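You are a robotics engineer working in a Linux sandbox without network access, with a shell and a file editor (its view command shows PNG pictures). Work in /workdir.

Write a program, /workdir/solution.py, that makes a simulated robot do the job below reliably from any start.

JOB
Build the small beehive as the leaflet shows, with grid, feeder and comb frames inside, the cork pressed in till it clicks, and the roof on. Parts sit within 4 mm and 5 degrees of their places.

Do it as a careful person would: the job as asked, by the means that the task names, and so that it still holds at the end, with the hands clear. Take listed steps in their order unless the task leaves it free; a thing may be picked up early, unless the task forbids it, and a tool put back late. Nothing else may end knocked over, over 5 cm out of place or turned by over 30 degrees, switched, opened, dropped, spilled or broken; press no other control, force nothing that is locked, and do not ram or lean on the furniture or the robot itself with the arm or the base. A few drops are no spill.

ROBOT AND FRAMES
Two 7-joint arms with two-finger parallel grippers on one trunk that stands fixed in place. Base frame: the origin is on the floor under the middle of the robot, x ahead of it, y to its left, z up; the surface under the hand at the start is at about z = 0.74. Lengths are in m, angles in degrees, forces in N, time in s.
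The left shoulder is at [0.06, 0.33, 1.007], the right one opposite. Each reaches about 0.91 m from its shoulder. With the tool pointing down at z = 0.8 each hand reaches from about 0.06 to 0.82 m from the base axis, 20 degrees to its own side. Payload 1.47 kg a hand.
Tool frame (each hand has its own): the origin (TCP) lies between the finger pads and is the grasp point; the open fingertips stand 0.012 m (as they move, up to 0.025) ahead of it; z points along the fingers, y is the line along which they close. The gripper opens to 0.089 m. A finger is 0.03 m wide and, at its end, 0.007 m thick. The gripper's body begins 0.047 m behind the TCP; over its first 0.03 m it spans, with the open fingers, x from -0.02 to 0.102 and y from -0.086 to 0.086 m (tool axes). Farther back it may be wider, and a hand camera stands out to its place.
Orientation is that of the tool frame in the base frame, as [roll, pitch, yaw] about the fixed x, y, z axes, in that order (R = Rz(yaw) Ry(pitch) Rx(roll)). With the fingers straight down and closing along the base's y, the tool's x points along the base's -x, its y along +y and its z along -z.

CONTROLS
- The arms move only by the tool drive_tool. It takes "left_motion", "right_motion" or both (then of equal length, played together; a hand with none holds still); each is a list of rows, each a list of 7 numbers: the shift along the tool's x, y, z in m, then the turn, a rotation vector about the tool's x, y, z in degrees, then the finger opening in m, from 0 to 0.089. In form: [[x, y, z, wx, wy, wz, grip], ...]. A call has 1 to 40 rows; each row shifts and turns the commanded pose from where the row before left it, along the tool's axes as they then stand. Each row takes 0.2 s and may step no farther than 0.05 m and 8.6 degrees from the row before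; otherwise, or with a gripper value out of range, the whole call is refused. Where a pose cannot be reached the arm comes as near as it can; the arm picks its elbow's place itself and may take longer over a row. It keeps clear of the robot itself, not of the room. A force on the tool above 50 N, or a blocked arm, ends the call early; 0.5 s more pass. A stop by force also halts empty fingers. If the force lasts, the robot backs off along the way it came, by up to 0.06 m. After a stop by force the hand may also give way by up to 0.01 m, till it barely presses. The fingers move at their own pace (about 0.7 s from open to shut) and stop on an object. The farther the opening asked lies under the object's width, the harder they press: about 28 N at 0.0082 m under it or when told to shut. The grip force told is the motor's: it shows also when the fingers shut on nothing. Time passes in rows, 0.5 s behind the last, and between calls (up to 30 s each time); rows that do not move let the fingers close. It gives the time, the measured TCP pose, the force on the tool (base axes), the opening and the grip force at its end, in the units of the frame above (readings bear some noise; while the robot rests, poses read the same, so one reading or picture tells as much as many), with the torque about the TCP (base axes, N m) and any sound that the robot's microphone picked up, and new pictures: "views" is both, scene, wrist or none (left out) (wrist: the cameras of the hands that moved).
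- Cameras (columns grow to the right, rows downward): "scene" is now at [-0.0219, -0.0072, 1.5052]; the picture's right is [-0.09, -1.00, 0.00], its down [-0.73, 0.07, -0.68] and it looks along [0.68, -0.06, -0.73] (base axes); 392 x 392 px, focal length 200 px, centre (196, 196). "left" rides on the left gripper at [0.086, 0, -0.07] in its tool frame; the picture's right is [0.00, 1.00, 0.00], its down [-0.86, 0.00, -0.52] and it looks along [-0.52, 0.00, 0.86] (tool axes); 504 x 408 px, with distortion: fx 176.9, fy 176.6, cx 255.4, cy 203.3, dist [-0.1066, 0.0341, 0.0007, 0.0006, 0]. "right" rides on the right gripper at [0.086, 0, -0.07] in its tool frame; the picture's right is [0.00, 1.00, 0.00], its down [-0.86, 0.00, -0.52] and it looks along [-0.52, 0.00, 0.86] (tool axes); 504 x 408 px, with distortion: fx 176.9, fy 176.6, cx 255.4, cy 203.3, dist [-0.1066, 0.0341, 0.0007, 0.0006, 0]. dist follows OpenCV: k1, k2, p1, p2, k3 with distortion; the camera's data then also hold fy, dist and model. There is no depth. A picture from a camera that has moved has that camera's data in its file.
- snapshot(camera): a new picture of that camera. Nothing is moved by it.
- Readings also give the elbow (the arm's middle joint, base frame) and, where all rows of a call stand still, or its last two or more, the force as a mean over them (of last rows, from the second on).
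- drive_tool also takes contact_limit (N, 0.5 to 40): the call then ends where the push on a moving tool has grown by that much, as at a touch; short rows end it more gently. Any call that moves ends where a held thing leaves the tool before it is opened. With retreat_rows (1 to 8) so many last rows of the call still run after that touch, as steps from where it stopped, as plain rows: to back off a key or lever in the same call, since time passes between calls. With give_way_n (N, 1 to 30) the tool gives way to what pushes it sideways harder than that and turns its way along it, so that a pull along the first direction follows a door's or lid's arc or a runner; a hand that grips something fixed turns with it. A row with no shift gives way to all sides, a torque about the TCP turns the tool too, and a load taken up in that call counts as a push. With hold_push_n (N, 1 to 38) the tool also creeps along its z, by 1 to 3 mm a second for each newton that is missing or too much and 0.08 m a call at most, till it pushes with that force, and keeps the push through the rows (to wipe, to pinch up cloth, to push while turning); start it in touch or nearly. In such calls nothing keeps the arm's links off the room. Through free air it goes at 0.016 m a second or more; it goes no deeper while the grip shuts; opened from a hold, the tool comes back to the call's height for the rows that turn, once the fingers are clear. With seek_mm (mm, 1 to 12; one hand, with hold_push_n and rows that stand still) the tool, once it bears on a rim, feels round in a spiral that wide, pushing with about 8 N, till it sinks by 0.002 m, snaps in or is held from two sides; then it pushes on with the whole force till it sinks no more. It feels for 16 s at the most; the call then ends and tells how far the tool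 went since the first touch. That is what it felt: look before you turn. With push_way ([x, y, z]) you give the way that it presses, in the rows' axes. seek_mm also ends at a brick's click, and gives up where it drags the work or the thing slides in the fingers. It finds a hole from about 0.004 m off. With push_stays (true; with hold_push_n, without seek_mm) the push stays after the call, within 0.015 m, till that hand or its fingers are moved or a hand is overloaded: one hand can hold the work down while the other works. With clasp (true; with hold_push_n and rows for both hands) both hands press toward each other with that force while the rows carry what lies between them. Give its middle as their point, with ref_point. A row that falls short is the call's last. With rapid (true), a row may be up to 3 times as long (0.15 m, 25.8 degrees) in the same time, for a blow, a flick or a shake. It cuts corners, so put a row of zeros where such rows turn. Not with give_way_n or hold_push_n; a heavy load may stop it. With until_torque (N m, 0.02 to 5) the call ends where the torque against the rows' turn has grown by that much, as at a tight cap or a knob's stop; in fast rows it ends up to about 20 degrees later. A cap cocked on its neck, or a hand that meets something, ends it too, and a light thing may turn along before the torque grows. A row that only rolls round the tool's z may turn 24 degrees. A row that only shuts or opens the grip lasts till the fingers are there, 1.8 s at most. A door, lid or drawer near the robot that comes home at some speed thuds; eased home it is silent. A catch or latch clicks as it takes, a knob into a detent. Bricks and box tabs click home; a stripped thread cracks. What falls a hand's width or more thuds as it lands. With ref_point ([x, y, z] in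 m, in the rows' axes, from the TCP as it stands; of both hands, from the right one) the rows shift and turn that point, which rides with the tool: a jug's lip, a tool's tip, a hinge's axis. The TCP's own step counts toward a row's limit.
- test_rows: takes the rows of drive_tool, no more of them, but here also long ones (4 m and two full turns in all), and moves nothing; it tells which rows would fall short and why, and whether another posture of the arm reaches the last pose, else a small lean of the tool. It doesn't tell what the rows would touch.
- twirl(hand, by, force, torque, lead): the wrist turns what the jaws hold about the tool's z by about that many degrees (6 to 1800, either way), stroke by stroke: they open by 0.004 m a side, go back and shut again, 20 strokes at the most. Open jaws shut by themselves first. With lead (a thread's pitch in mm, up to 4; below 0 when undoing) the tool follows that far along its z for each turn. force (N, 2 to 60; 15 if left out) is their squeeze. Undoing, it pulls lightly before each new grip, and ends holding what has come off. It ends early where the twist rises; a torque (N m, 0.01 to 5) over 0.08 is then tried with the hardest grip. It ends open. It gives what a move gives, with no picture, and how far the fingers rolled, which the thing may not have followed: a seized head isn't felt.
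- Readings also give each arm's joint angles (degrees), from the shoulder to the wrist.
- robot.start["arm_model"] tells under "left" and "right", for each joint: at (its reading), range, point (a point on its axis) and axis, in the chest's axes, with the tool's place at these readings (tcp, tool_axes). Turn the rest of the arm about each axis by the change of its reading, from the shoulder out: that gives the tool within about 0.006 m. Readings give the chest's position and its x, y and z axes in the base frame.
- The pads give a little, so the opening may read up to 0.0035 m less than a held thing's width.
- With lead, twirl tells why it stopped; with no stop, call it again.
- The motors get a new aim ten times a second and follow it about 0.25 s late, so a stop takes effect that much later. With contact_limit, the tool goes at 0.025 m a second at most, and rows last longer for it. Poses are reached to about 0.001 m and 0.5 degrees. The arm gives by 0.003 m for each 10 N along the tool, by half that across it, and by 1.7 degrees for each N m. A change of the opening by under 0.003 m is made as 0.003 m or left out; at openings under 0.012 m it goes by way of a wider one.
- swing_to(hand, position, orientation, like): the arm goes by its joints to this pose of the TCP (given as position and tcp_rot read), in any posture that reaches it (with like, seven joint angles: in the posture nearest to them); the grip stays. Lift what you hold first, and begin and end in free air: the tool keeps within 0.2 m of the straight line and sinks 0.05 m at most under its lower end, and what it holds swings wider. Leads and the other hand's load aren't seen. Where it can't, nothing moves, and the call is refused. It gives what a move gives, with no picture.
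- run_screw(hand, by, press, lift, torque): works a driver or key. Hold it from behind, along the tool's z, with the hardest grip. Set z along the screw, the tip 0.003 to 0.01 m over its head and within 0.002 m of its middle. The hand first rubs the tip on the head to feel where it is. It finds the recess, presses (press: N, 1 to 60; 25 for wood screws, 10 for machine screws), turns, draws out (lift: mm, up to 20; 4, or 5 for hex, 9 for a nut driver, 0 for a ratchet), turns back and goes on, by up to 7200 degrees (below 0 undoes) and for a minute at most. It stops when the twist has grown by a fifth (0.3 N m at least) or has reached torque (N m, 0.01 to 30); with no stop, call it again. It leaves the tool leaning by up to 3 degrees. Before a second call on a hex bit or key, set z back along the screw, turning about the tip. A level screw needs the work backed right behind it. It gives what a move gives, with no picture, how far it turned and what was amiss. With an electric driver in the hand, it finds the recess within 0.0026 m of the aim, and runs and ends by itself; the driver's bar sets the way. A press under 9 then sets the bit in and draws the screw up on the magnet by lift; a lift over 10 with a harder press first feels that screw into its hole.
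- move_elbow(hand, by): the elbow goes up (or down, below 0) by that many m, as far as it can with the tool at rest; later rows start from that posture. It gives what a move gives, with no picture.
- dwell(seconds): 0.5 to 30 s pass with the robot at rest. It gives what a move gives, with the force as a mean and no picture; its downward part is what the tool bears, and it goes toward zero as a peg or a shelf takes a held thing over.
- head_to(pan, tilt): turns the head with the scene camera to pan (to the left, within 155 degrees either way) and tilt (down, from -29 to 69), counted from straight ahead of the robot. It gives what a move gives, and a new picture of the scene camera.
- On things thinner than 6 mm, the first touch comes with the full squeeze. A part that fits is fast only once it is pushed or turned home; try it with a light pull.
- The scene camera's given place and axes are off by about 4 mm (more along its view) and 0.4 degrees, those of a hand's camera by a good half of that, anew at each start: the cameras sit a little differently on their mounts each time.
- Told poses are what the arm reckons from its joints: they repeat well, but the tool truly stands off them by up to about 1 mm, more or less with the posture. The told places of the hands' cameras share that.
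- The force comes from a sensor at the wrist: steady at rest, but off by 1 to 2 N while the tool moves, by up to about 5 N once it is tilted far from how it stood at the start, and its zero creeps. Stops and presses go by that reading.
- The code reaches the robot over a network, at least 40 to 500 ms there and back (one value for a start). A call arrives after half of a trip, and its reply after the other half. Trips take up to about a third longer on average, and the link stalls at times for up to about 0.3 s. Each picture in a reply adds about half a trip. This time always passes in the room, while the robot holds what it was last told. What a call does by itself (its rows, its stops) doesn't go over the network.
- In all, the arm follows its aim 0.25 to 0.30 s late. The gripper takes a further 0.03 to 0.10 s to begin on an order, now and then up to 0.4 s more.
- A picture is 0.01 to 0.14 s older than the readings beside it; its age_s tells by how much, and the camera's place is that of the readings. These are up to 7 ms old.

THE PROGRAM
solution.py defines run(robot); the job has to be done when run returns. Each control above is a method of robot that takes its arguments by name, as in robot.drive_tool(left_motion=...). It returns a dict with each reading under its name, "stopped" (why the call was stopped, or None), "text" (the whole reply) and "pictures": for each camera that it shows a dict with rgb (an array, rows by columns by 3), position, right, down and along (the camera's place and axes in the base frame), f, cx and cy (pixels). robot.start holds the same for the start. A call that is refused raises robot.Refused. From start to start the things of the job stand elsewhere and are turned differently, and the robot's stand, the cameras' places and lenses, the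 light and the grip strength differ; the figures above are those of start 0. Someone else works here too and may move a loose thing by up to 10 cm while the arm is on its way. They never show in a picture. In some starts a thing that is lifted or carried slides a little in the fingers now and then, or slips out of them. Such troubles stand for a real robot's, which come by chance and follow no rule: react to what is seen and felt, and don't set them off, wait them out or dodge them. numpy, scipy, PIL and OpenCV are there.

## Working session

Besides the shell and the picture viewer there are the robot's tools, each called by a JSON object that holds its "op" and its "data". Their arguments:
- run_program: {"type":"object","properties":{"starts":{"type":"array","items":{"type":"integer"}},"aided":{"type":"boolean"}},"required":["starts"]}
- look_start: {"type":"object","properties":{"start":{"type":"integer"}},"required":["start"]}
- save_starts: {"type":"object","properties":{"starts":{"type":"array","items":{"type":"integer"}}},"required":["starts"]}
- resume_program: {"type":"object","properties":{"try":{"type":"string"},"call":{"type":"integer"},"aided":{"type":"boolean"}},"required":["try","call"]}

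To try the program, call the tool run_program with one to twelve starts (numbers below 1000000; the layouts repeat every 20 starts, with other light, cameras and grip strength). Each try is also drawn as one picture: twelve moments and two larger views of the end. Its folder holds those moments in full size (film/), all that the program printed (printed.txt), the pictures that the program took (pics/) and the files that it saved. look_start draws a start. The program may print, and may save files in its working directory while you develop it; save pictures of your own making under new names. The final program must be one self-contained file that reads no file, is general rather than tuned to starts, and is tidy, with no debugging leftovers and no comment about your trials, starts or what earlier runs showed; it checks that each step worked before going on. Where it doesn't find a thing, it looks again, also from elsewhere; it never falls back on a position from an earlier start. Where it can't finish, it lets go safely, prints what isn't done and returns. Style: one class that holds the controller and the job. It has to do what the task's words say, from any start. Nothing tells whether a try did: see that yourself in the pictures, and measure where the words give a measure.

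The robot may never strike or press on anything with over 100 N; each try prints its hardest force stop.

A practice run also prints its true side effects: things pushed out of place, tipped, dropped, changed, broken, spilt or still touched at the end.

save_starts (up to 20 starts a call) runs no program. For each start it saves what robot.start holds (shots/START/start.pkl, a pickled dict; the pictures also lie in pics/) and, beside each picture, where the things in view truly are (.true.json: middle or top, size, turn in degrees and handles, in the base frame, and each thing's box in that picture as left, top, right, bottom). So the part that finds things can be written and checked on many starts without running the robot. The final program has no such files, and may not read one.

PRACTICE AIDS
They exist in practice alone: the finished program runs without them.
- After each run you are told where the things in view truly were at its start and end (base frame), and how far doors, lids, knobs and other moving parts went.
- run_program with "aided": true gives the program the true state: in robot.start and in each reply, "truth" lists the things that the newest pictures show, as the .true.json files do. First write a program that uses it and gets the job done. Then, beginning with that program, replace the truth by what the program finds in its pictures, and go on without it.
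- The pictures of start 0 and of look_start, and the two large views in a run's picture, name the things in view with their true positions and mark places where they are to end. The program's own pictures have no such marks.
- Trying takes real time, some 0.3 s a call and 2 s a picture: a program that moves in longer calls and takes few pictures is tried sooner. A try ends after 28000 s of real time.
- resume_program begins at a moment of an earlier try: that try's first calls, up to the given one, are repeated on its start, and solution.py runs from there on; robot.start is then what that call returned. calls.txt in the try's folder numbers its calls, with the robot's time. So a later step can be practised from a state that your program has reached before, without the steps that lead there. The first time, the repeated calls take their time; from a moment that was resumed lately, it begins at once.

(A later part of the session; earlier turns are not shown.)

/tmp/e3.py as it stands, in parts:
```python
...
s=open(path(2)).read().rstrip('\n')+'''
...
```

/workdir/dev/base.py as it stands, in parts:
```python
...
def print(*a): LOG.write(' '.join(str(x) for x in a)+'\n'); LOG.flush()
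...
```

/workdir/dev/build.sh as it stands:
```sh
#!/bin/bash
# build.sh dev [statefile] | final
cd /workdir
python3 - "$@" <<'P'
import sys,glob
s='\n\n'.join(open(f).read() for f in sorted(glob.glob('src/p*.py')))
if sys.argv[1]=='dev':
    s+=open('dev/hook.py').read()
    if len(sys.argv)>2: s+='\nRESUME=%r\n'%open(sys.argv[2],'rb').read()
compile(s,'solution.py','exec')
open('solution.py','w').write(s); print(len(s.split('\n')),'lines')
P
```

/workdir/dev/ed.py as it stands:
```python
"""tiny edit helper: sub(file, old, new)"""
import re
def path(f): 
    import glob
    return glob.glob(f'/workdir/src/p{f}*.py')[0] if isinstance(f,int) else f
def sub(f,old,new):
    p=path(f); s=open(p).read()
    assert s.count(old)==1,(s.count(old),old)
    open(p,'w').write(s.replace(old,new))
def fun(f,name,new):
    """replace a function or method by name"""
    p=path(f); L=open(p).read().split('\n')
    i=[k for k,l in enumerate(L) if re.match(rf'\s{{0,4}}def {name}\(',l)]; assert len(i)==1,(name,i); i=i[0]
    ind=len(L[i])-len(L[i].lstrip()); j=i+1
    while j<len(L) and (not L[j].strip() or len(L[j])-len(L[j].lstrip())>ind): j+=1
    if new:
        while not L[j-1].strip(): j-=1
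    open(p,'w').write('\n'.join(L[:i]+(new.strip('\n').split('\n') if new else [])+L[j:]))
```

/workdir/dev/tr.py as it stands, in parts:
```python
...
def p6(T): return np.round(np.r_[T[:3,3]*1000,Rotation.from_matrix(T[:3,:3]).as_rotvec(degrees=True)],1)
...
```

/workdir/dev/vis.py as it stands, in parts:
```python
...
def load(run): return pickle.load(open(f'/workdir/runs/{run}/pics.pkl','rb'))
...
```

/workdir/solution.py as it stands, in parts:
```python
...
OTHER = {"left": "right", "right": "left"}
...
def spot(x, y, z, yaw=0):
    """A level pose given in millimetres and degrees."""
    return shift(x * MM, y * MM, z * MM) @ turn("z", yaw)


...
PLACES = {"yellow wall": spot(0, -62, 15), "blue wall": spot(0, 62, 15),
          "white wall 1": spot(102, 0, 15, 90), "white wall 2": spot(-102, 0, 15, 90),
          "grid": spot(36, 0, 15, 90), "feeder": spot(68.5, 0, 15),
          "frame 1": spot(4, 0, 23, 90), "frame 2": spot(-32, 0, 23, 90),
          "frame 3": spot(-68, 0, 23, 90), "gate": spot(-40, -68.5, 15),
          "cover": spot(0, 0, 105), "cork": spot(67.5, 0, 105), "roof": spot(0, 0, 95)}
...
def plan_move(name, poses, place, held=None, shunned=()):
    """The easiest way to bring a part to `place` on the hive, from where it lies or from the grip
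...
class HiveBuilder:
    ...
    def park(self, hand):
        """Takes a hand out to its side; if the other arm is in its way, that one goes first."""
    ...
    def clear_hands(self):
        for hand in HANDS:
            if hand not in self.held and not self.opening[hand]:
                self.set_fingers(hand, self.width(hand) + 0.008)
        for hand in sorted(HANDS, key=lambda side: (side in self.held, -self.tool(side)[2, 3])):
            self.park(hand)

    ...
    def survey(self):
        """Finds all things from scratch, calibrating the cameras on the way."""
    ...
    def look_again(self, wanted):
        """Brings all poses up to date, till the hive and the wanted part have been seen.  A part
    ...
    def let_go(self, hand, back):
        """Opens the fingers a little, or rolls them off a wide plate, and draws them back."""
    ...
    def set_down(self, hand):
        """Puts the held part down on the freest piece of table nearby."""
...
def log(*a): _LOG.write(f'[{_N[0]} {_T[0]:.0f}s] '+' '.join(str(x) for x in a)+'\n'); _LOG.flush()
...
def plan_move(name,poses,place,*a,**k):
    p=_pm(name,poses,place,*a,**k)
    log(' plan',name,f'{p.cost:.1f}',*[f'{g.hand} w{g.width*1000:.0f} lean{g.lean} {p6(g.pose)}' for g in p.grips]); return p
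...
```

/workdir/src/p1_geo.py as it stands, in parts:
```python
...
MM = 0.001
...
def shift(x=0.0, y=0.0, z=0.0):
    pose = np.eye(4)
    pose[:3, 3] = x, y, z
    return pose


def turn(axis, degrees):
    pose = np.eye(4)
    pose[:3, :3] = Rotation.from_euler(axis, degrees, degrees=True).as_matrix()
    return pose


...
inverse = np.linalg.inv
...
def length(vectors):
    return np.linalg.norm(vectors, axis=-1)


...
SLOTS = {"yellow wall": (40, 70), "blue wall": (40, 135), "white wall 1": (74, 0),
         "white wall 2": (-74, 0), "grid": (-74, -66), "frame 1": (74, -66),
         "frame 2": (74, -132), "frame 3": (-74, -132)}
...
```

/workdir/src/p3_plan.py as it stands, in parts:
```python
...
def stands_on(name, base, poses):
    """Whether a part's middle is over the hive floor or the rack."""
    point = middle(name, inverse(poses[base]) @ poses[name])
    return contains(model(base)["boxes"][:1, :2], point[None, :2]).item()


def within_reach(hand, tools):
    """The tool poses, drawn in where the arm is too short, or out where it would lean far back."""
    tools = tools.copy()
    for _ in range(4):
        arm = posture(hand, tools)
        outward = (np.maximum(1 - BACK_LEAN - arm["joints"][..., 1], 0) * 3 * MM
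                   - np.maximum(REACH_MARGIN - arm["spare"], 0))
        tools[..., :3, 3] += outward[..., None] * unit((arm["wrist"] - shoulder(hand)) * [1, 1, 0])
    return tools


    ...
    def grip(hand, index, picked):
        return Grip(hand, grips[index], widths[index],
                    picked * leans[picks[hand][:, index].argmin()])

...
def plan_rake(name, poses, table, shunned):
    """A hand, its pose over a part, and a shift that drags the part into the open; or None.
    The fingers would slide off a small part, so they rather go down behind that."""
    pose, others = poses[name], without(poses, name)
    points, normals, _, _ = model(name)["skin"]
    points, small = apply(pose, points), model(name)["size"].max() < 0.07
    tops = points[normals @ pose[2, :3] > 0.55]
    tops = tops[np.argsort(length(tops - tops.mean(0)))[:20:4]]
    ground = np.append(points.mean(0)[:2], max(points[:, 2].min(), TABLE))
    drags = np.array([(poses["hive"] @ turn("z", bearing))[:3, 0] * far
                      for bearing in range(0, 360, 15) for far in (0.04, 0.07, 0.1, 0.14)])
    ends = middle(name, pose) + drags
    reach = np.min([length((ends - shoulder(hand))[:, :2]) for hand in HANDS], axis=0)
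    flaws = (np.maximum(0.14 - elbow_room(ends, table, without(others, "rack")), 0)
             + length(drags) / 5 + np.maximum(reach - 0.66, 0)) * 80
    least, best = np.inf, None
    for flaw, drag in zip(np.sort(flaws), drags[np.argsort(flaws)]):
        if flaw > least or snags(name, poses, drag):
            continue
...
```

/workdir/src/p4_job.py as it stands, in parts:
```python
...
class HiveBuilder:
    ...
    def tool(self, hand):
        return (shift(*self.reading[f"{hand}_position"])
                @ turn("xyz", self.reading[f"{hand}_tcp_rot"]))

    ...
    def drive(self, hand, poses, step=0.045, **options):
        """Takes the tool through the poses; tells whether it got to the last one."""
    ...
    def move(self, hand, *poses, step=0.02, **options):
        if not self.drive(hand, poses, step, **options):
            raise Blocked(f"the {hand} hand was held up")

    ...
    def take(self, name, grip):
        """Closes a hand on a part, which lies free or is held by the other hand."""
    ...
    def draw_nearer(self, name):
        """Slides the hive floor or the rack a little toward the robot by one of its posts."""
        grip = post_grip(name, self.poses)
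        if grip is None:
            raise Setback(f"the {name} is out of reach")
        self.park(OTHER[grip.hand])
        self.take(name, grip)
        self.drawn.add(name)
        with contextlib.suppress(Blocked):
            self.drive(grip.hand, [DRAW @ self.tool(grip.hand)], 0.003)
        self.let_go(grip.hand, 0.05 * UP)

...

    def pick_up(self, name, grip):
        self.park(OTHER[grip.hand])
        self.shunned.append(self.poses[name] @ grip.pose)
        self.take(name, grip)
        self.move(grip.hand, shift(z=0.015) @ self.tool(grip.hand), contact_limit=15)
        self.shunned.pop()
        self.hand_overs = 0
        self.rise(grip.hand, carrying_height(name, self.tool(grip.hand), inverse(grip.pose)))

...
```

```bash
cd /workdir; for s in 597 586; do echo "== $s"; sed -n '/FORCED DROP grid/,$p' runs/062_start$s/log.txt | grep -E "SETBACK|FORCED|RAKE|STEP| plan | took |thud|find.*(frame|grid|rack)" | cut -c1-170 | awk '/not to be seen/{n++} n<1' ; done
```

```text
== 597
[173 402s] FORCED DROP grid (-73.0 -79.8 30.0 5.1 0.0 -0.0)
[176 406s] SETBACK the grid was dropped on purpose
[208 472s]  find m24 rack True (474.0 192.9 771.5 0.0 0.0 -89.7) 0.78
[208 472s]  find m24 frame 1 True (408.3 118.4 796.0 0.0 0.0 -89.7) 0.70
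[208 472s]  find m24 frame 2 True (342.2 117.8 796.0 0.0 0.0 -89.7) 0.70
[208 472s]  find m24 frame 3 True (314.3 265.0 792.4 4.0 -5.5 -90.0) 0.57
[208 472s]  find m24 grid True (361.4 263.2 784.8 41.5 -42.0 -82.6) 0.82
[208 472s]  plan grid 12.6 left w6 lean0 (-64.6 0.0 60.0 0.0 127.5 0.0) right w6 lean0 (0.0 -0.0 78.7 -180.0 0.0 0.0)
[216 518s] SETBACK the fingers have met something on their way to the grid
[248 584s]  find m27 rack True (474.4 192.7 771.5 0.0 0.0 -89.6) 0.77
[248 584s]  find m27 frame 1 True (408.4 118.1 796.0 0.0 0.0 -89.6) 0.69
[248 584s]  find m27 frame 2 True (342.4 117.2 796.0 0.0 0.0 -89.6) 0.72
[248 584s]  find m27 frame 3 True (314.3 265.0 792.4 4.0 -5.5 -90.0) 0.16
[248 584s]  find m27 grid True (363.0 263.5 785.1 37.2 -36.8 -84.2) 0.76
[248 584s]  plan grid 14.5 left w6 lean0 (-64.6 0.0 60.0 0.0 127.5 0.0) right w6 lean0 (0.0 -0.0 78.7 -180.0 0.0 0.0)
[256 629s] SETBACK the fingers have met something on their way to the grid
[288 696s]  find m30 rack True (475.0 191.2 771.5 0.0 0.0 -89.1) 0.74
[288 696s]  find m30 frame 1 True (409.1 116.2 796.0 0.0 0.0 -89.2) 0.69
[288 696s]  find m30 frame 2 True (343.1 115.0 796.0 0.0 0.0 -89.3) 0.71
[288 696s]  find m30 frame 3 True (329.9 262.1 797.0 13.1 -11.8 -88.8) 0.75
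[288 696s]  find m30 grid True (363.3 260.8 786.5 37.4 -37.1 -83.6) 0.81
[288 696s]  plan grid inf
[288 696s]  plan grid inf
[288 696s]  plan grid inf
[288 696s]  plan grid inf
[288 696s]  RAKE grid (-71.1 -77.7 16.6 47.7 -0.2 -0.1) None
[288 696s] SETBACK there is no way to fetch the grid
[316 782s]  find m31 rack True (475.4 191.3 771.5 0.0 0.0 -89.1) 0.71
[316 782s]  find m31 frame 1 True (409.0 116.3 796.0 0.0 0.0 -89.2) 0.70
[316 782s]  find m31 frame 2 True (343.1 115.1 796.0 0.0 0.0 -89.3) 0.72
[316 782s]  find m31 frame 3 True (330.2 262.3 797.1 13.8 -11.9 -88.7) 0.76
[316 782s]  find m31 grid True (363.3 260.6 787.1 37.4 -37.1 -83.6) 0.82
[316 782s]  plan grid inf
[316 782s]  plan grid inf
[316 782s]  plan grid inf
[316 782s]  plan grid inf
[316 782s]  RAKE grid (-70.9 -78.1 17.1 47.7 -0.2 -0.1) None
[316 782s] SETBACK there is no way to fetch the grid
[344 869s]  find m32 rack True (475.8 191.2 771.5 0.0 0.0 -89.0) 0.66
[344 869s]  find m32 frame 1 True (409.1 116.2 796.0 0.0 0.0 -89.3) 0.70
[344 869s]  find m32 frame 2 True (343.1 115.3 796.0 0.0 0.0 -89.4) 0.70
[344 869s]  find m32 frame 3 True (329.9 262.0 797.1 13.6 -11.7 -88.7) 0.76
[344 869s]  find m32 grid True (363.2 260.7 787.5 37.2 -37.1 -83.6) 0.81
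[344 869s]  plan grid inf
[344 869s]  plan grid inf
[344 869s]  plan grid inf
[344 869s]  plan grid inf
[344 869s]  RAKE grid (-71.1 -78.5 17.5 47.7 -0.3 -0.2) None
[344 869s] SETBACK there is no way to fetch the grid
[372 952s]  find m33 rack True (473.8 191.1 771.5 0.0 0.0 -89.2) 0.78
[372 952s]  find m33 frame 1 True (409.1 116.2 796.0 0.0 0.0 -89.2) 0.69
[372 952s]  find m33 frame 2 True (343.0 115.3 796.0 0.0 0.0 -89.3) 0.73
[372 952s]  find m33 frame 3 True (329.7 262.0 797.1 13.3 -11.6 -88.8) 0.75
[372 952s]  find m33 grid True (363.2 261.0 787.7 36.8 -35.9 -84.0) 0.80
[372 952s]  plan grid inf
[372 952s]  plan grid inf
[372 952s]  plan grid inf
[372 952s]  plan grid inf
[372 952s]  RAKE grid (-71.6 -77.2 17.2 46.6 0.2 -0.2) ('left', array([-0.04 , -0.004,  0.   ]))
[381 1009s] SETBACK the grid lay where it could not be gripped
[413 1076s]  find m34 rack True (474.3 191.1 771.5 0.0 0.0 -89.2) 0.78
[413 1076s]  find m34 frame 1 True (409.1 116.3 796.0 0.0 0.0 -89.3) 0.71
[413 1076s]  find m34 frame 2 True (343.1 115.1 796.0 0.0 0.0 -89.3) 0.72
[413 1076s]  find m34 frame 3 True (317.8 262.2 792.2 9.2 -9.6 -89.0) 0.62
[413 1076s]  find m34 grid True (360.6 267.6 784.6 41.4 -41.3 -82.4) 0.81
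[413 1076s]  plan grid 15.6 left w6 lean0 (-56.7 0.0 49.8 149.7 -0.0 100.0) right w6 lean0 (0.0 -0.0 78.7 -180.0 0.0 0.0)
[421 1121s]  took grid w 0.006 force 27.5
[423 1125s]  plan grid 5.0 left w6 lean0 (-56.7 0.0 49.8 149.7 -0.0 100.0) right w6 lean0 (0.0 -0.0 78.7 -180.0 0.0 0.0)
[435 1156s]  took grid w 0.006 force 27.6
[439 1164s]  plan grid 0.1 right w6 lean0 (0.0 -0.0 78.7 -180.0 0.0 0.0)
[489 1269s] STEP feeder cpu 450
[489 1269s]  plan feeder 0.4 right w8 lean0 (-0.9 0.0 76.7 0.0 172.5 0.0)
[498 1292s]  took feeder w 0.0081 force 28.0
[500 1297s]  plan feeder 0.3 right w8 lean0 (-0.9 0.0 76.7 0.0 172.5 0.0)
[519 1336s] STEP frame 1 cpu 455
[519 1336s]  plan frame 3 0.7 right w16 lean0 (-0.0 0.0 79.0 0.0 180.0 0.0)
[519 1336s]  plan frame 1 0.6 right w16 lean0 (-0.0 0.0 79.0 0.0 180.0 0.0)
[519 1336s]  plan frame 2 0.6 right w16 lean0 (-0.0 0.0 79.0 0.0 180.0 0.0)
[529 1362s]  took frame 2 w 0.0156 force 28.5
[533 1373s] FORCED DROP frame 2 (68.5 -118.1 30.0 -8.0 0.0 -0.0)
[536 1378s] SETBACK the frame 2 was dropped on purpose
[568 1443s]  find m50 rack True (473.9 191.0 771.5 0.0 0.0 -89.2) 0.76
[568 1443s]  find m50 frame 1 True (413.5 115.7 797.6 -6.0 6.1 -89.3) 0.63
[568 1443s]  find m50 frame 3 True (324.6 262.6 793.0 18.2 -17.8 -87.9) 0.77
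[568 1443s]  find m50 frame 2 True (381.8 123.2 791.5 29.5 29.9 86.9) 0.87
[568 1443s]  plan frame 2 16.7 left w9 lean3 (71.1 0.0 48.7 -0.0 -112.5 -0.0) right w16 lean0 (-0.0 0.0 79.0 0.0 180.0 0.0)
[568 1443s]  plan frame 3 1.1 right w16 lean0 (-0.0 0.0 79.0 0.0 180.0 0.0)
[568 1443s]  plan frame 1 inf
[577 1491s]  took frame 3 w 0.016 force 27.7
[579 1496s]  plan frame 3 0.6 right w16 lean0 (-0.0 0.0 79.0 0.0 180.0 0.0)
[580 1501s]   ! heard: thud, thud, thud, thud ['heard']
[630 1608s] STEP frame 2 cpu 552
[630 1608s]  plan frame 2 16.7 left w9 lean3 (71.1 0.0 48.7 -0.0 -112.5 -0.0) right w16 lean0 (-0.0 0.0 79.0 0.0 180.0 0.0)
[630 1608s]  plan frame 1 inf
[635 1631s] SETBACK the frame 2 is not where it was
[666 1697s]  find m59 rack True (427.6 197.1 771.5 0.0 0.0 -88.0) 0.84
[666 1697s]  find m59 frame 1 False  
[666 1697s]  find m59 frame 2 False  
[694 1782s]  find m60 rack True (428.1 197.0 771.5 0.0 0.0 -88.1) 0.80
[694 1782s]  find m60 frame 1 False  
[694 1782s]  find m60 frame 2 False  
== 586
[176 423s] FORCED DROP grid (-65.2 -82.0 30.0 7.9 0.0 -0.0)
[179 428s] SETBACK the grid was dropped on purpose
[210 495s]  find m24 rack True (454.6 231.3 771.5 -0.0 -0.0 -90.5) 0.78
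[210 495s]  find m24 frame 1 True (387.9 158.2 796.0 -0.0 -0.0 -90.6) 0.78
[210 495s]  find m24 frame 2 True (321.7 158.7 796.0 -0.0 -0.0 -90.6) 0.75
[210 495s]  find m24 frame 3 True (313.8 307.8 796.0 -0.0 -0.0 -90.6) 0.72
[210 495s]  find m24 grid True (348.0 295.9 792.5 31.3 -29.1 -85.8) 0.80
[210 495s]  plan grid inf
[210 495s]  plan grid inf
[210 495s]  plan grid inf
[210 495s]  plan grid inf
[210 495s]  RAKE grid (-65.0 -79.4 17.7 38.6 1.6 1.0) ('left', array([-0.14 , -0.007,  0.   ]))
[218 553s] SETBACK the grid lay where it could not be gripped
[250 618s]  find m25 rack True (454.5 231.1 771.5 -0.0 -0.0 -90.5) 0.79
[250 618s]  find m25 frame 1 True (387.7 158.2 796.0 -0.0 -0.0 -90.6) 0.77
[250 618s]  find m25 frame 2 True (321.6 158.7 796.0 -0.0 -0.0 -90.6) 0.73
[250 618s]  find m25 frame 3 True (307.6 308.7 797.6 -4.2 2.3 -90.5) 0.49
[250 618s]  find m25 grid True (346.8 300.2 791.0 32.0 -30.4 -85.0) 0.80
[250 618s]  plan grid inf
[250 618s]  plan grid inf
[250 618s]  plan grid inf
[250 618s]  plan grid inf
[250 618s]  RAKE grid (-69.3 -79.7 16.9 40.0 1.2 1.5) ('left', array([-0.14 , -0.007,  0.   ]))
[258 678s] SETBACK the grid lay where it could not be gripped
[290 748s]  find m26 rack True (454.5 231.1 771.5 -0.0 -0.0 -90.5) 0.78
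[290 748s]  find m26 frame 1 True (387.7 158.3 796.0 -0.0 -0.0 -90.5) 0.78
[290 748s]  find m26 frame 2 True (321.5 158.9 796.0 -0.0 -0.0 -90.4) 0.76
[290 748s]  find m26 frame 3 False  
[290 748s]  find m26 grid True (340.9 302.6 785.8 40.0 -38.2 -82.5) 0.81
[290 748s]  plan grid 2.8 right w6 lean0 (-0.0 0.0 78.7 0.0 180.0 0.0)
[294 787s] SETBACK the right hand was held up
[324 853s]  find m27 rack True (454.6 231.0 771.5 -0.0 -0.0 -90.5) 0.80
[324 853s]  find m27 frame 1 True (387.6 158.2 796.0 -0.0 -0.0 -90.5) 0.77
[324 853s]  find m27 frame 2 True (321.5 158.8 796.0 -0.0 -0.0 -90.5) 0.76
[324 853s]  find m27 frame 3 True (307.4 308.8 797.7 17.5 -21.0 -88.6) 0.79
[324 853s]  find m27 grid True (341.6 302.4 785.6 39.7 -38.3 -82.7) 0.86
[324 853s]  plan grid inf
[324 853s]  plan grid inf
[324 853s]  plan grid inf
[324 853s]  plan grid inf
[324 853s]  RAKE grid (-71.7 -79.4 17.0 50.1 1.1 1.5) ('left', array([-0.14 , -0.007,  0.   ]))
[332 912s] SETBACK the grid lay where it could not be gripped
[364 980s]  find m28 rack True (454.3 231.2 771.5 -0.0 -0.0 -90.4) 0.78
[364 980s]  find m28 frame 1 True (387.5 158.5 796.0 -0.0 -0.0 -90.5) 0.79
[364 980s]  find m28 frame 2 True (321.4 158.9 796.0 -0.0 -0.0 -90.4) 0.75
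[364 980s]  find m28 frame 3 False  
[364 980s]  find m28 grid True (342.6 296.5 783.9 40.7 -41.4 -83.9) 0.87
[364 980s]  plan grid inf
[364 980s]  plan grid inf
[364 980s]  plan grid inf
[364 980s]  plan grid inf
[364 980s]  RAKE grid (-64.1 -76.8 16.9 52.5 -0.2 -0.5) ('left', array([-0.04 , -0.002,  0.   ]))
[372 1036s] SETBACK the grid lay where it could not be gripped
[404 1107s]  find m29 rack True (454.2 231.1 771.5 -0.0 -0.0 -90.4) 0.79
[404 1107s]  find m29 frame 1 True (387.4 158.4 796.0 -0.0 -0.0 -90.5) 0.79
[404 1107s]  find m29 frame 2 True (321.2 158.9 796.0 -0.0 -0.0 -90.5) 0.76
[404 1107s]  find m29 frame 3 True (306.9 307.8 796.7 18.9 -18.8 -89.1) 0.72
[404 1107s]  find m29 grid True (341.3 305.7 783.8 41.5 -41.4 -83.6) 0.72
[404 1107s]  plan grid inf
[404 1107s]  plan grid inf
[404 1107s]  plan grid inf
[404 1107s]  plan grid inf
[404 1107s]  RAKE grid (-73.9 -77.9 17.0 53.1 0.3 -0.3) ('left', array([-0.04 , -0.002,  0.   ]))
[411 1160s] SETBACK the grid lay where it could not be gripped
[442 1224s]  find m30 rack True (454.1 231.2 771.5 -0.0 -0.0 -90.4) 0.80
[442 1224s]  find m30 frame 1 True (387.3 158.3 796.0 -0.0 -0.0 -90.5) 0.79
[442 1224s]  find m30 frame 2 True (321.1 158.8 796.0 -0.0 -0.0 -90.4) 0.77
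[442 1224s]  find m30 frame 3 True (306.7 307.8 796.1 19.3 -19.1 -89.1) 0.76
[442 1224s]  find m30 grid True (341.3 317.0 783.9 40.3 -43.3 -82.7) 0.69
[442 1224s]  plan grid 16.7 left w6 lean-3 (-67.8 0.0 54.4 149.7 -0.0 100.0) right w6 lean0 (0.0 -0.0 78.7 -180.0 0.0 0.0)
[450 1264s]  took grid w 0.0064 force 27.4
[452 1268s]  plan grid 5.0 left w6 lean0 (-67.8 0.0 54.4 149.7 -0.0 100.0) right w6 lean0 (0.0 -0.0 78.7 -180.0 0.0 0.0)
[465 1303s]  took grid w 0.0059 force 26.9
[469 1312s]  plan grid 0.1 right w6 lean0 (0.0 -0.0 78.7 -180.0 0.0 0.0)
[520 1424s] STEP feeder cpu 424
[520 1424s]  plan feeder 0.3 left w8 lean0 (-0.9 0.0 76.7 0.0 172.5 0.0)
[527 1444s] SETBACK the feeder is not where it was
[558 1511s]  find m41 rack True (454.1 231.4 771.5 -0.0 -0.0 -90.4) 0.80
[558 1511s]  find m41 frame 1 True (387.3 158.5 796.0 -0.0 -0.0 -90.5) 0.80
[558 1511s]  find m41 frame 2 True (321.1 159.0 796.0 -0.0 -0.0 -90.5) 0.77
[558 1511s]  find m41 frame 3 True (306.7 307.9 795.8 19.4 -19.2 -89.1) 0.78
[558 1511s]  plan feeder 0.3 left w8 lean0 (-0.9 0.0 76.7 0.0 172.5 0.0)
[567 1553s]  took feeder w 0.0081 force 28.3
[569 1558s]  plan feeder 0.3 left w8 lean0 (-0.9 0.0 76.7 0.0 172.5 0.0)
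[617 1662s] STEP frame 1 cpu 460
[617 1662s]  plan frame 3 1.1 right w16 lean0 (-0.0 0.0 79.0 0.0 180.0 0.0)
[617 1662s]  plan frame 1 0.5 right w16 lean0 (-0.0 0.0 79.0 0.0 180.0 0.0)
[617 1662s]  plan frame 2 0.5 right w16 lean0 (-0.0 0.0 79.0 0.0 180.0 0.0)
[626 1694s]  took frame 2 w 0.0157 force 28.2
[630 1706s] FORCED DROP frame 2 (81.3 -117.7 30.0 -7.2 -0.0 0.0)
[633 1711s]   ! heard: thud, thud, thud ['heard']
[633 1711s] SETBACK the frame 2 was dropped on purpose
[665 1782s]  find m50 rack True (454.2 231.5 771.5 -0.0 -0.0 -90.4) 0.82
[665 1782s]  find m50 frame 1 True (387.2 158.4 796.0 -0.0 -0.0 -90.5) 0.79
[665 1782s]  find m50 frame 3 True (306.9 308.2 795.7 19.5 -19.4 -89.1) 0.79
[665 1782s]  find m50 frame 2 False  
[693 1869s]  find m51 rack True (453.5 232.2 771.5 -0.0 -0.0 -90.4) 0.80
[693 1869s]  find m51 frame 1 True (387.0 158.5 796.0 -0.0 -0.0 -90.5) 0.75
[693 1869s]  find m51 frame 3 True (306.9 306.8 795.5 20.0 -20.1 -89.1) 0.79
[693 1869s]  find m51 frame 2 False  
```

View /workdir/runs/062_start597/film.png

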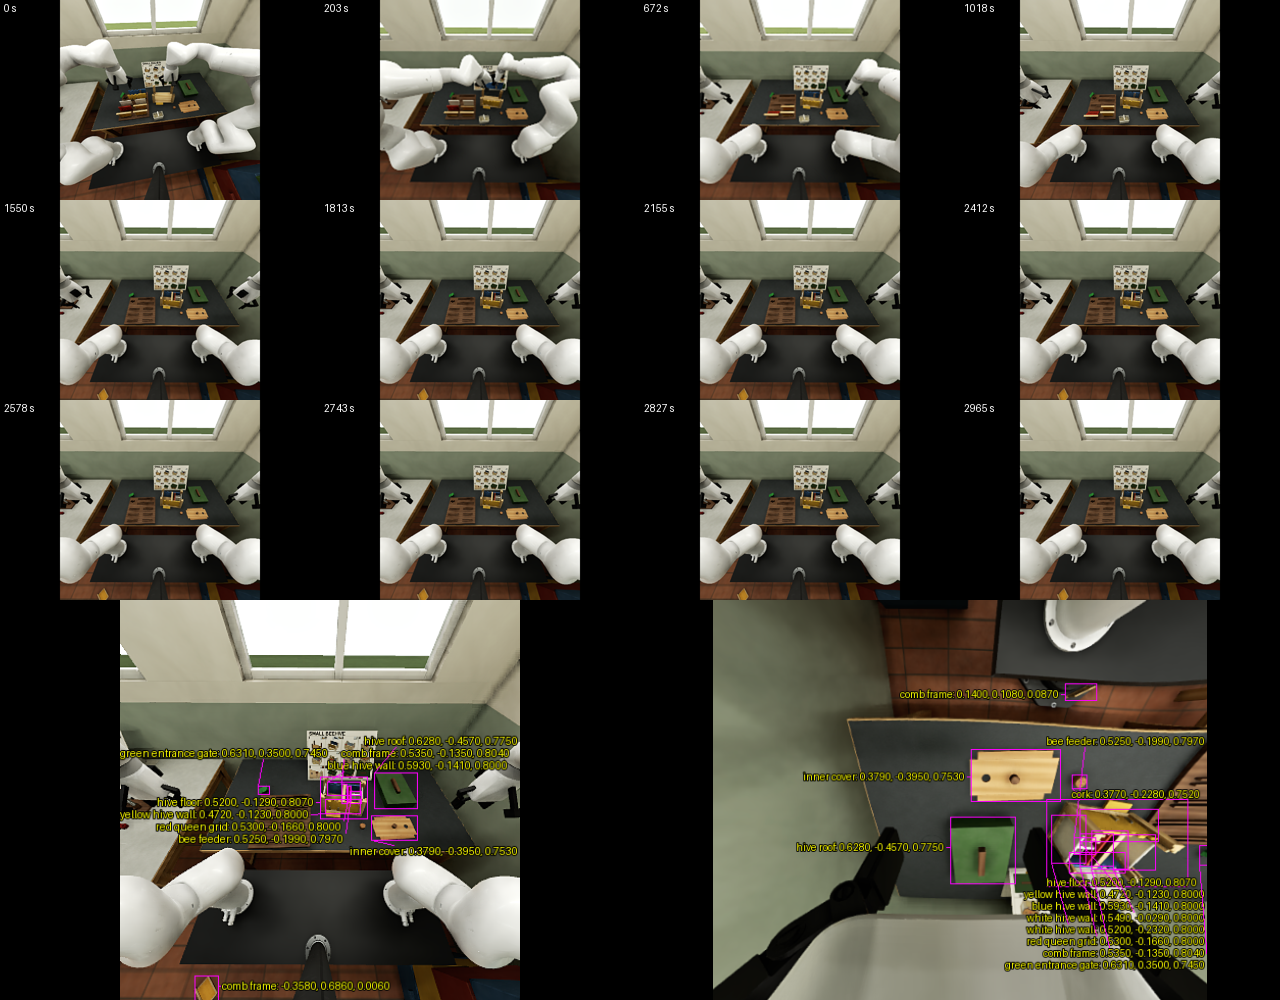

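```bash
cd /workdir && grep -E "^\[(57[0-9]|58[0-2]) " runs/062_start597/log.txt | cut -c1-200; echo; echo "== lifts of frames elsewhere"; for s in 589 592 583; do grep -A3 "took frame" runs/062_start$s/log.txt | cut -c1-160; done | head -50; ls runs/062_start597/pics | tr '\n' ' ' | cut -c1-600
```

```text
[570 1478s]    . swing r 0  [0.2903, 0.2619, 1.0597] F [-0.4, 0.2, 0.1] M [-0.02, -0.04, -0.02] w 0.0888
[571 1482s]    . drive r 10  [0.2896, 0.2623, 0.9444] F [-0.3, 0.5, 0.2] M [-0.06, 0.0, -0.04] w 0.0888
[572 1482s]  m51 r | frame 3 0.98 (-0.6 -4.8 1.4 -2.8 -0.5 0.3) 
[573 1484s]    . drive r 1  [0.2897, 0.2623, 0.9445] F [-0.1, 0.3, 0.4] M [-0.04, 0.04, -0.03] w 0.0256
[574 1486s]    . drive r 7  [0.2911, 0.2639, 0.876] F [-0.3, 0.3, 0.2] M [-0.04, 0.0, -0.02] w 0.0256
[575 1486s]  m52 rr | frame 3 0.90 (-0.7 -0.1 0.3 0.1 0.6 -0.2) 
[576 1490s]    . drive r 3 {'contact_limit': 6} [0.3085, 0.2633, 0.8285] F [-0.2, 0.3, 0.2] M [-0.03, 0.0, -0.02] w 0.0256
[577 1491s]    . drive r 1  [0.3084, 0.2631, 0.8282] F [-0.2, -1.9, 0.9] M [-0.16, -0.01, 0.47] w 0.016
[577 1491s]  took frame 3 w 0.016 force 27.7
[578 1493s]    . drive r 1 {'contact_limit': 15} [0.3079, 0.2636, 0.8419] F [0.2, -0.2, -5.3] M [-0.09, 0.16, -0.02] w 0.0156
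[579 1496s]    . drive r 10  [0.306, 0.2636, 0.9859] F [-0.8, 0.7, -4.3] M [-0.05, 0.09, -0.09] w 0.016
[579 1496s]  plan frame 3 0.6 right w16 lean0 (-0.0 0.0 79.0 0.0 180.0 0.0)
[579 1496s]  route 21
[580 1501s]    . drive r 21  [0.5358, -0.1364, 0.9941] F [-0.1, 0.5, 0.0] M [-0.07, 0.02, -0.01] w 0.016
[580 1501s]   ! heard: thud, thud, thud, thud ['heard']
[581 1503s]    . swing r 0  [0.535, -0.1351, 0.9892] F [-0.1, 0.3, -0.3] M [-0.05, 0.0, 0.01] w 0.016
[582 1506s]    . drive r 3 {'contact_limit': 6} [0.5343, -0.1353, 0.9431] F [0.3, 0.2, -0.1] M [-0.02, 0.08, 0.0] w 0.016

== lifts of frames elsewhere
[402 869s]  took frame 2 w 0.0156 force 27.9
[403 870s]    . drive r 1 {'contact_limit': 15} [0.3463, 0.2491, 0.85] F [-0.8, -0.2, 0.1] M [0.02, -0.11, 0.0] w 0.0156
[404 872s]    . drive r 10  [0.3461, 0.2481, 0.9883] F [-0.8, -0.3, -0.2] M [0.03, -0.12, 0.0] w 0.0156
[405 874s]    . drive r 2  [0.3686, 0.2552, 0.9701] F [-0.8, -0.3, 0.4] M [0.03, -0.14, 0.0] w 0.0156
--
[450 986s]  took frame 2 w 0.0156 force 28.0
[451 987s]    . drive r 1 {'contact_limit': 15} [0.3645, 0.253, 0.8492] F [-0.7, -0.4, 0.3] M [0.04, -0.11, -0.01] w 0.0156
[452 989s]    . drive r 10  [0.3648, 0.2526, 0.9897] F [-0.7, -0.4, 0.0] M [0.04, -0.11, 0.0] w 0.0156
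[452 989s]  plan frame 2 0.5 right w16 lean0 (-0.0 0.0 79.0 0.0 180.0 0.0)
--
[511 1112s]  took frame 1 w 0.0156 force 27.3
[512 1113s]    . drive r 1 {'contact_limit': 15} [0.4114, 0.2377, 0.8476] F [-0.4, -0.4, 0.1] M [0.04, -0.06, 0.0] w 0.0156
[513 1117s]    . drive r 10  [0.413, 0.2381, 0.9897] F [-0.3, -0.4, 0.4] M [0.05, -0.05, 0.0] w 0.0156
[513 1117s]  plan frame 1 0.5 right w16 lean0 (-0.0 0.0 79.0 0.0 180.0 0.0)
[500 1103s]  took frame 2 w 0.0157 force 28.3
[501 1104s]    . drive r 1 {'contact_limit': 15} [0.4616, 0.15, 0.8501] F [-0.7, 0.0, 0.5] M [0.04, -0.08, 0.0] w 0.0157
[502 1107s]    . drive r 10  [0.4614, 0.1499, 0.9884] F [-0.4, 0.2, 0.3] M [0.01, -0.05, 0.0] w 0.0157
[503 1108s]    . drive r 2  [0.489, 0.1489, 0.9683] F [-0.4, 0.5, 1.0] M [-0.04, -0.07, 0.02] w 0.0157
--
[550 1223s]  took frame 3 w 0.082 force 28.4
[551 1224s]    . drive l 1 {'contact_limit': 15} [0.4014, 0.2616, 0.7875] F [3.3, -0.3, -6.3] M [-0.03, 0.17, 0.06] w 0.082
[552 1227s]    . drive l 10  [0.3999, 0.2615, 0.9461] F [0.4, 0.4, -0.2] M [-0.09, 0.04, -0.01] w 0.082
[552 1227s]  plan frame 3 5.6 left w82 lean0 (24.2 15.7 41.0 89.4 -11.8 -11.8) right w16 lean0 (-22.0 -0.0 79.0 -180.0 0.0 0.0)
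--
[565 1248s]  took frame 3 w 0.0157 force 28.2
[566 1249s]    . drive l 1  [0.5999, 0.25, 1.0502] F [-0.2, 0.8, 0.4] M [0.01, 0.07, 0.07] w 0.0888
[567 1252s]    . drive l 14  [0.6002, 0.3288, 1.1282] F [-0.9, 1.2, 0.9] M [0.0, -0.02, 0.14] w 0.0888
[568 1254s]    . swing l 0  [0.2988, 0.5204, 1.0599] F [0.4, 0.3, -0.1] M [-0.05, 0.07, 0.02] w 0.0888
--
[664 1471s]  took frame 1 w 0.0157 force 28.3
[665 1472s]    . drive r 1 {'contact_limit': 15} [0.5507, 0.1659, 0.8418] F [-0.3, -0.7, -5.9] M [-0.01, -0.23, 0.08] w 0.016
[666 1475s]    . drive r 10  [0.5505, 0.1643, 0.9873] F [-0.3, -0.4, 0.4] M [0.03, -0.09, -0.02] w 0.016
[666 1475s]  plan frame 1 2.2 right w16 lean0 (0.6 0.0 78.8 -0.0 -142.5 -0.0)
[611 1434s]  took frame 2 w 0.0156 force 27.9
[612 1435s]    . drive r 1 {'contact_limit': 15} [0.3366, 0.0076, 0.8508] F [-0.7, -1.2, 0.9] M [0.17, -0.11, -0.01] w 0.0156
[613 1438s]    . drive r 10  [0.3365, 0.0075, 0.9889] F [-1.0, -1.1, 0.9] M [0.16, -0.15, -0.01] w 0.0156
[614 1439s]    . drive r 2  [0.3624, 0.0088, 0.9695] F [-0.8, -1.4, 1.0] M [0.21, -0.16, -0.03] w 0.0156
--
[659 1552s]  took frame 3 w 0.0156 force 27.7
[660 1553s]    . drive r 1 {'contact_limit': 15} [0.3091, 0.1536, 0.8464] F [0.5, -2.2, -5.2] M [0.2, 0.08, 0.12] w 0.0156
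[661 1555s]    . drive r 10  [0.3086, 0.1543, 0.9009] F [-0.3, -1.7, 1.5] M [0.25, 0.02, 0.05] w 0.0
[661 1555s]   ! stopped in row 5 (right hand): the held thing left the tool; the commanded pose is now the measured one []
--
[703 1660s]  took frame 3 w 0.0156 force 27.6
[704 1662s]    . drive r 1 {'contact_limit': 15} [0.3052, 0.1536, 0.8524] F [-0.8, -1.2, 0.6] M [0.17, -0.07, 0.03] w 0.0156
[705 1664s]    . drive r 10  [0.305, 0.1539, 0.9886] F [-0.8, -1.5, 0.9] M [0.23, -0.07, 0.04] w 0.0156
[705 1664s]  plan frame 3 0.4 right w16 lean0 (-0.0 0.0 79.0 0.0 180.0 0.0)
--
[765 1795s]  took frame 2 w 0.0079 force 27.8
[766 1796s]    . drive l 1 {'contact_limit': 15} [0.3714, 0.0696, 0.8109] F [-2.8, -0.9, -1.3] M [-0.06, -0.12, 0.38] w 0.0079
000_left.json 000_left.png 000_right.json 000_right.png 000_scene.json 000_scene.png 004_scene.json 004_scene.png 005_scene.json 005_scene.png 009_left.json 009_left.png 011_left.json 011_left.png 014_left.json 014_left.png 016_left.json 016_left.png 020_left.json 020_left.png 027_right.json 027_right.png 030_right.json 030_right.png 032_right.json 032_right.png 035_right.json 035_right.png 039_right.json 039_right.png 046_left.json 046_left.png 050_left.json 050_left.png 064_left.json 064_left.png 065_right.json 065_right.png 071_left.json 071_left.png 072_right.json 072_right.png 075_left.js
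```

```bash
cd /workdir/dev && export OMP_NUM_THREADS=1 OPENBLAS_NUM_THREADS=1 PYTHONPATH=.:$PYTHONPATH && python - <<'P'
from ed import *
sub(3,'''    drags = np.array([(poses["hive"] @ turn("z", bearing))[:3, 0] * far
''','''    base = poses["rack" if stands_on(name, "rack", poses) else "hive"]
    drags = np.array([(base @ turn("z", bearing))[:3, 0] * far
''')
sub(3,'''def within_reach(''','''def lean_in_slot(name, poses):
    """By how many degrees a panel leans that has its foot in a slot of the rack; else 0."""
    pose = inverse(poses["rack"]) @ poses[name]
    off = (pose[:3, 3] / MM - [(*slot, 15) for slot in SLOTS.values()]) / (50, 8, 8)
    lean = np.degrees(np.arctan2(pose[2, 1], pose[2, 2]))
    return lean * (name in SLOTS and length(off).min() < 1 and abs(lean) < 45)


def within_reach(''')
sub(4,'''    def pick_up(self, name, grip):
''','''    def unjam(self, name, hand):
        """Stands a held panel upright in its slot; askew, it would lift the rack with it."""
        pose, lean = self.poses[name], lean_in_slot(name, self.poses)
        if abs(lean) > 8:
            self.drive(hand, [shift(z=2 * MM * share) @ pose @ turn("x", -lean * share)
                              @ inverse(pose) @ self.tool(hand) for share in (1 / 3, 2 / 3, 1)],
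                       0.005, contact_limit=12)

    def pick_up(self, name, grip):
''')
sub(4,'''        self.take(name, grip)
        self.move(grip.hand, shift(z=0.015)''','''        self.take(name, grip)
        self.unjam(name, grip.hand)
        self.move(grip.hand, shift(z=0.015)''')
P
cat > u4.py <<'P'
from tr import *
for r,ms in (('062_start597',(24,27,30,34,50,51,52)),('062_start586',(24,27,30,50))):
    for m in ms:
        P=pickle.load(open(f'/workdir/runs/{r}/m{m:03d}.pkl','rb'))['after']['poses']
        print(r,m,*[f"{n} {p6(inverse(P['rack'])@P[n])[:3]} lean {lean_in_slot(n,P):.0f} |" for n in ('grid','frame 1','frame 2','frame 3') if n in P and stands_on(n,'rack',P)])
P
python u4.py; python v26.py 062_start597:288:grid 062_start597:316:grid 062_start597:344:grid 062_start586:218:grid 053_start511:523:gate 053_start511:563:gate 049_start315:232:white_wall_1 057_start574:304:grid; ls ../runs/062_start597/state*
```

```text
062_start597 24 grid [-73.5 -80.3  28.9] lean 0 | frame 1 [ 73.9 -65.8  15. ] lean 0 | frame 2 [  73.8 -132.    15. ] lean 0 | frame 3 [ -74.1 -132.    15. ] lean 0 |
062_start597 27 grid [-69.7 -77.   16.8] lean 0 | frame 1 [ 74.1 -66.   15. ] lean 0 | frame 2 [  74.4 -132.2   15. ] lean 0 | frame 3 [ -72.3 -155.    11.6] lean 0 |
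062_start597 30 grid [-69.7 -77.   15.5] lean 0 | frame 1 [ 74.1 -66.5  15. ] lean 0 | frame 2 [  74.5 -132.6   15. ] lean 0 | frame 3 [ -72.8 -155.2   11.6] lean 0 |
062_start597 34 grid [-111.4  -81.4   17.2] lean 0 | frame 1 [ 73.9 -65.8  15. ] lean 0 | frame 2 [  73.9 -131.8   15. ] lean 0 | frame 3 [ -73.7 -131.8   17.6] lean 16 |
062_start597 50 frame 1 [ 73.9 -66.2  15. ] lean 0 | frame 2 [  68.3 -119.    29.7] lean -0 | frame 3 [ -73.1 -146.9   12.1] lean 0 |
062_start597 51 frame 1 [ 74.4 -67.   16.9] lean -8 | frame 2 [  66.5 -118.3   19.2] lean 0 | frame 3 [ -74.4 -137.2   14.7] lean 20 |
062_start597 52 frame 1 [ 74.4 -67.   16.9] lean -8 | frame 2 [  66.5 -118.3   19.2] lean 0 | frame 3 [ -75.1 -137.4   15. ] lean 20 |
062_start586 24 grid [-64.7 -81.2  30.1] lean 0 | frame 1 [ 73.9 -65.9  15. ] lean 0 | frame 2 [  73.9 -132.2   15. ] lean 0 | frame 3 [ -73.9 -132.1   15. ] lean 0 |
062_start586 27 grid [-72.  -80.1  17.3] lean 0 | frame 1 [ 73.3 -66.3  15. ] lean 0 | frame 2 [  73.3 -132.5   15. ] lean 0 |
062_start586 30 grid [-113.9  -79.9   17. ] lean 0 | frame 1 [ 73.1 -66.3  15. ] lean 0 | frame 2 [  73.1 -132.5   15. ] lean 0 | frame 3 [ -75.8 -131.2   19.3] lean 24 |
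062_start586 50 frame 1 [ 73.3 -66.4  15. ] lean 0 | frame 2 [  81.4 -118.6   29.9] lean -0 | frame 3 [ -75.7 -130.9   18.5] lean 25 |
062_start597:288:grid at [363. 264. 785.] now 12.0 left tilt 0 tip [-1. -2. 17.] drag [ -1. 140.] after 3.4 0s
062_start597:316:grid at [363. 261. 786.] now 12.7 left tilt 0 tip [-1. -2. 17.] drag [ -1. 140.] after 3.3 0s
062_start597:344:grid at [363. 261. 787.] now inf left tilt 0 tip [-1. -2. 17.] drag [ -2. 140.] after 3.3 0s
062_start586:218:grid at [348. 296. 792.] now inf left tilt 0 tip [ 4.  8. 12.] drag [136.  35.] after 1.8 0s
053_start511:523:gate at [577.  39. 750.] now 14.5 left tilt 44 tip [ 72. -17.  13.] drag [-100.    9.] after 7.0 2s
053_start511:563:gate at [576.  43. 750.] now 14.7 left tilt 44 tip [ 72. -17.  13.] drag [-70.   6.] after 18.3 4s
049_start315:232:white_wall_1 at [521.  99. 772.] now inf right tilt 0 tip [-1.  4. 16.] drag [28. 28.] after 12.6 0s
057_start574:304:grid at [ 502. -167.  743.] now inf left tilt 0 tip [ 4. -3. 15.] drag [31. 25.] after inf 0s
../runs/062_start597/state1030.pkl
../runs/062_start597/state125.pkl
../runs/062_start597/state157.pkl
../runs/062_start597/state176.pkl
../runs/062_start597/state216.pkl
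../runs/062_start597/state256.pkl
../runs/062_start597/state288.pkl
../runs/062_start597/state316.pkl
../runs/062_start597/state32.pkl
../runs/062_start597/state344.pkl
../runs/062_start597/state381.pkl
../runs/062_start597/state489.pkl
../runs/062_start597/state519.pkl
../runs/062_start597/state536.pkl
../runs/062_start597/state61.pkl
../runs/062_start597/state630.pkl
../runs/062_start597/state635.pkl
../runs/062_start597/state694.pkl
../runs/062_start597/state750.pkl
../runs/062_start597/state806.pkl
../runs/062_start597/state862.pkl
../runs/062_start597/state918.pkl
../runs/062_start597/state92.pkl
../runs/062_start597/state974.pkl
```

```bash
cd /workdir && cat > dev/rk4.py <<'P'

# jam experiment (dev only): frames are tilted in their slots and fetched again
def _run(s):
    s.survey()
    for name,lean in (('frame 3',26),('frame 2',-22)):
        try:
            g=plan_move(name,s.poses,PLACES['frame 1']).grips[0]; h=g.hand; s.park(OTHER[h]); s.take(name,g)
            p=s.poses['rack']@spot(*SLOTS[name],15)
            s.drive(h,[shift(z=.003*f)@p@turn('x',lean*f)@inverse(p)@s.tool(h) for f in (.25,.5,.75,1)],.005)
            log('TILTED',name,lean_in_slot(name,s.poses),s.reading[h+'_force']); s.let_go(h,0.05*s.poses[name][:3,2]); s.look_again(name)
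            log('LEAN',name,lean_in_slot(name,s.poses),p6(inverse(s.poses['rack'])@s.poses[name]))
            g=plan_move(name,s.poses,PLACES['frame 1']).grips[0]; s.pick_up(name,g); log('LIFTED',s.reading[g.hand+'_force']); s.set_down(g.hand)
        except Setback as e: print(e)
    s.clear_hands()
HiveBuilder.run=_run
P
dev/build.sh dev && cat dev/rk4.py >> solution.py && python -c "compile(open('solution.py').read(),'s','exec')"
```

```text
2192 lines
```

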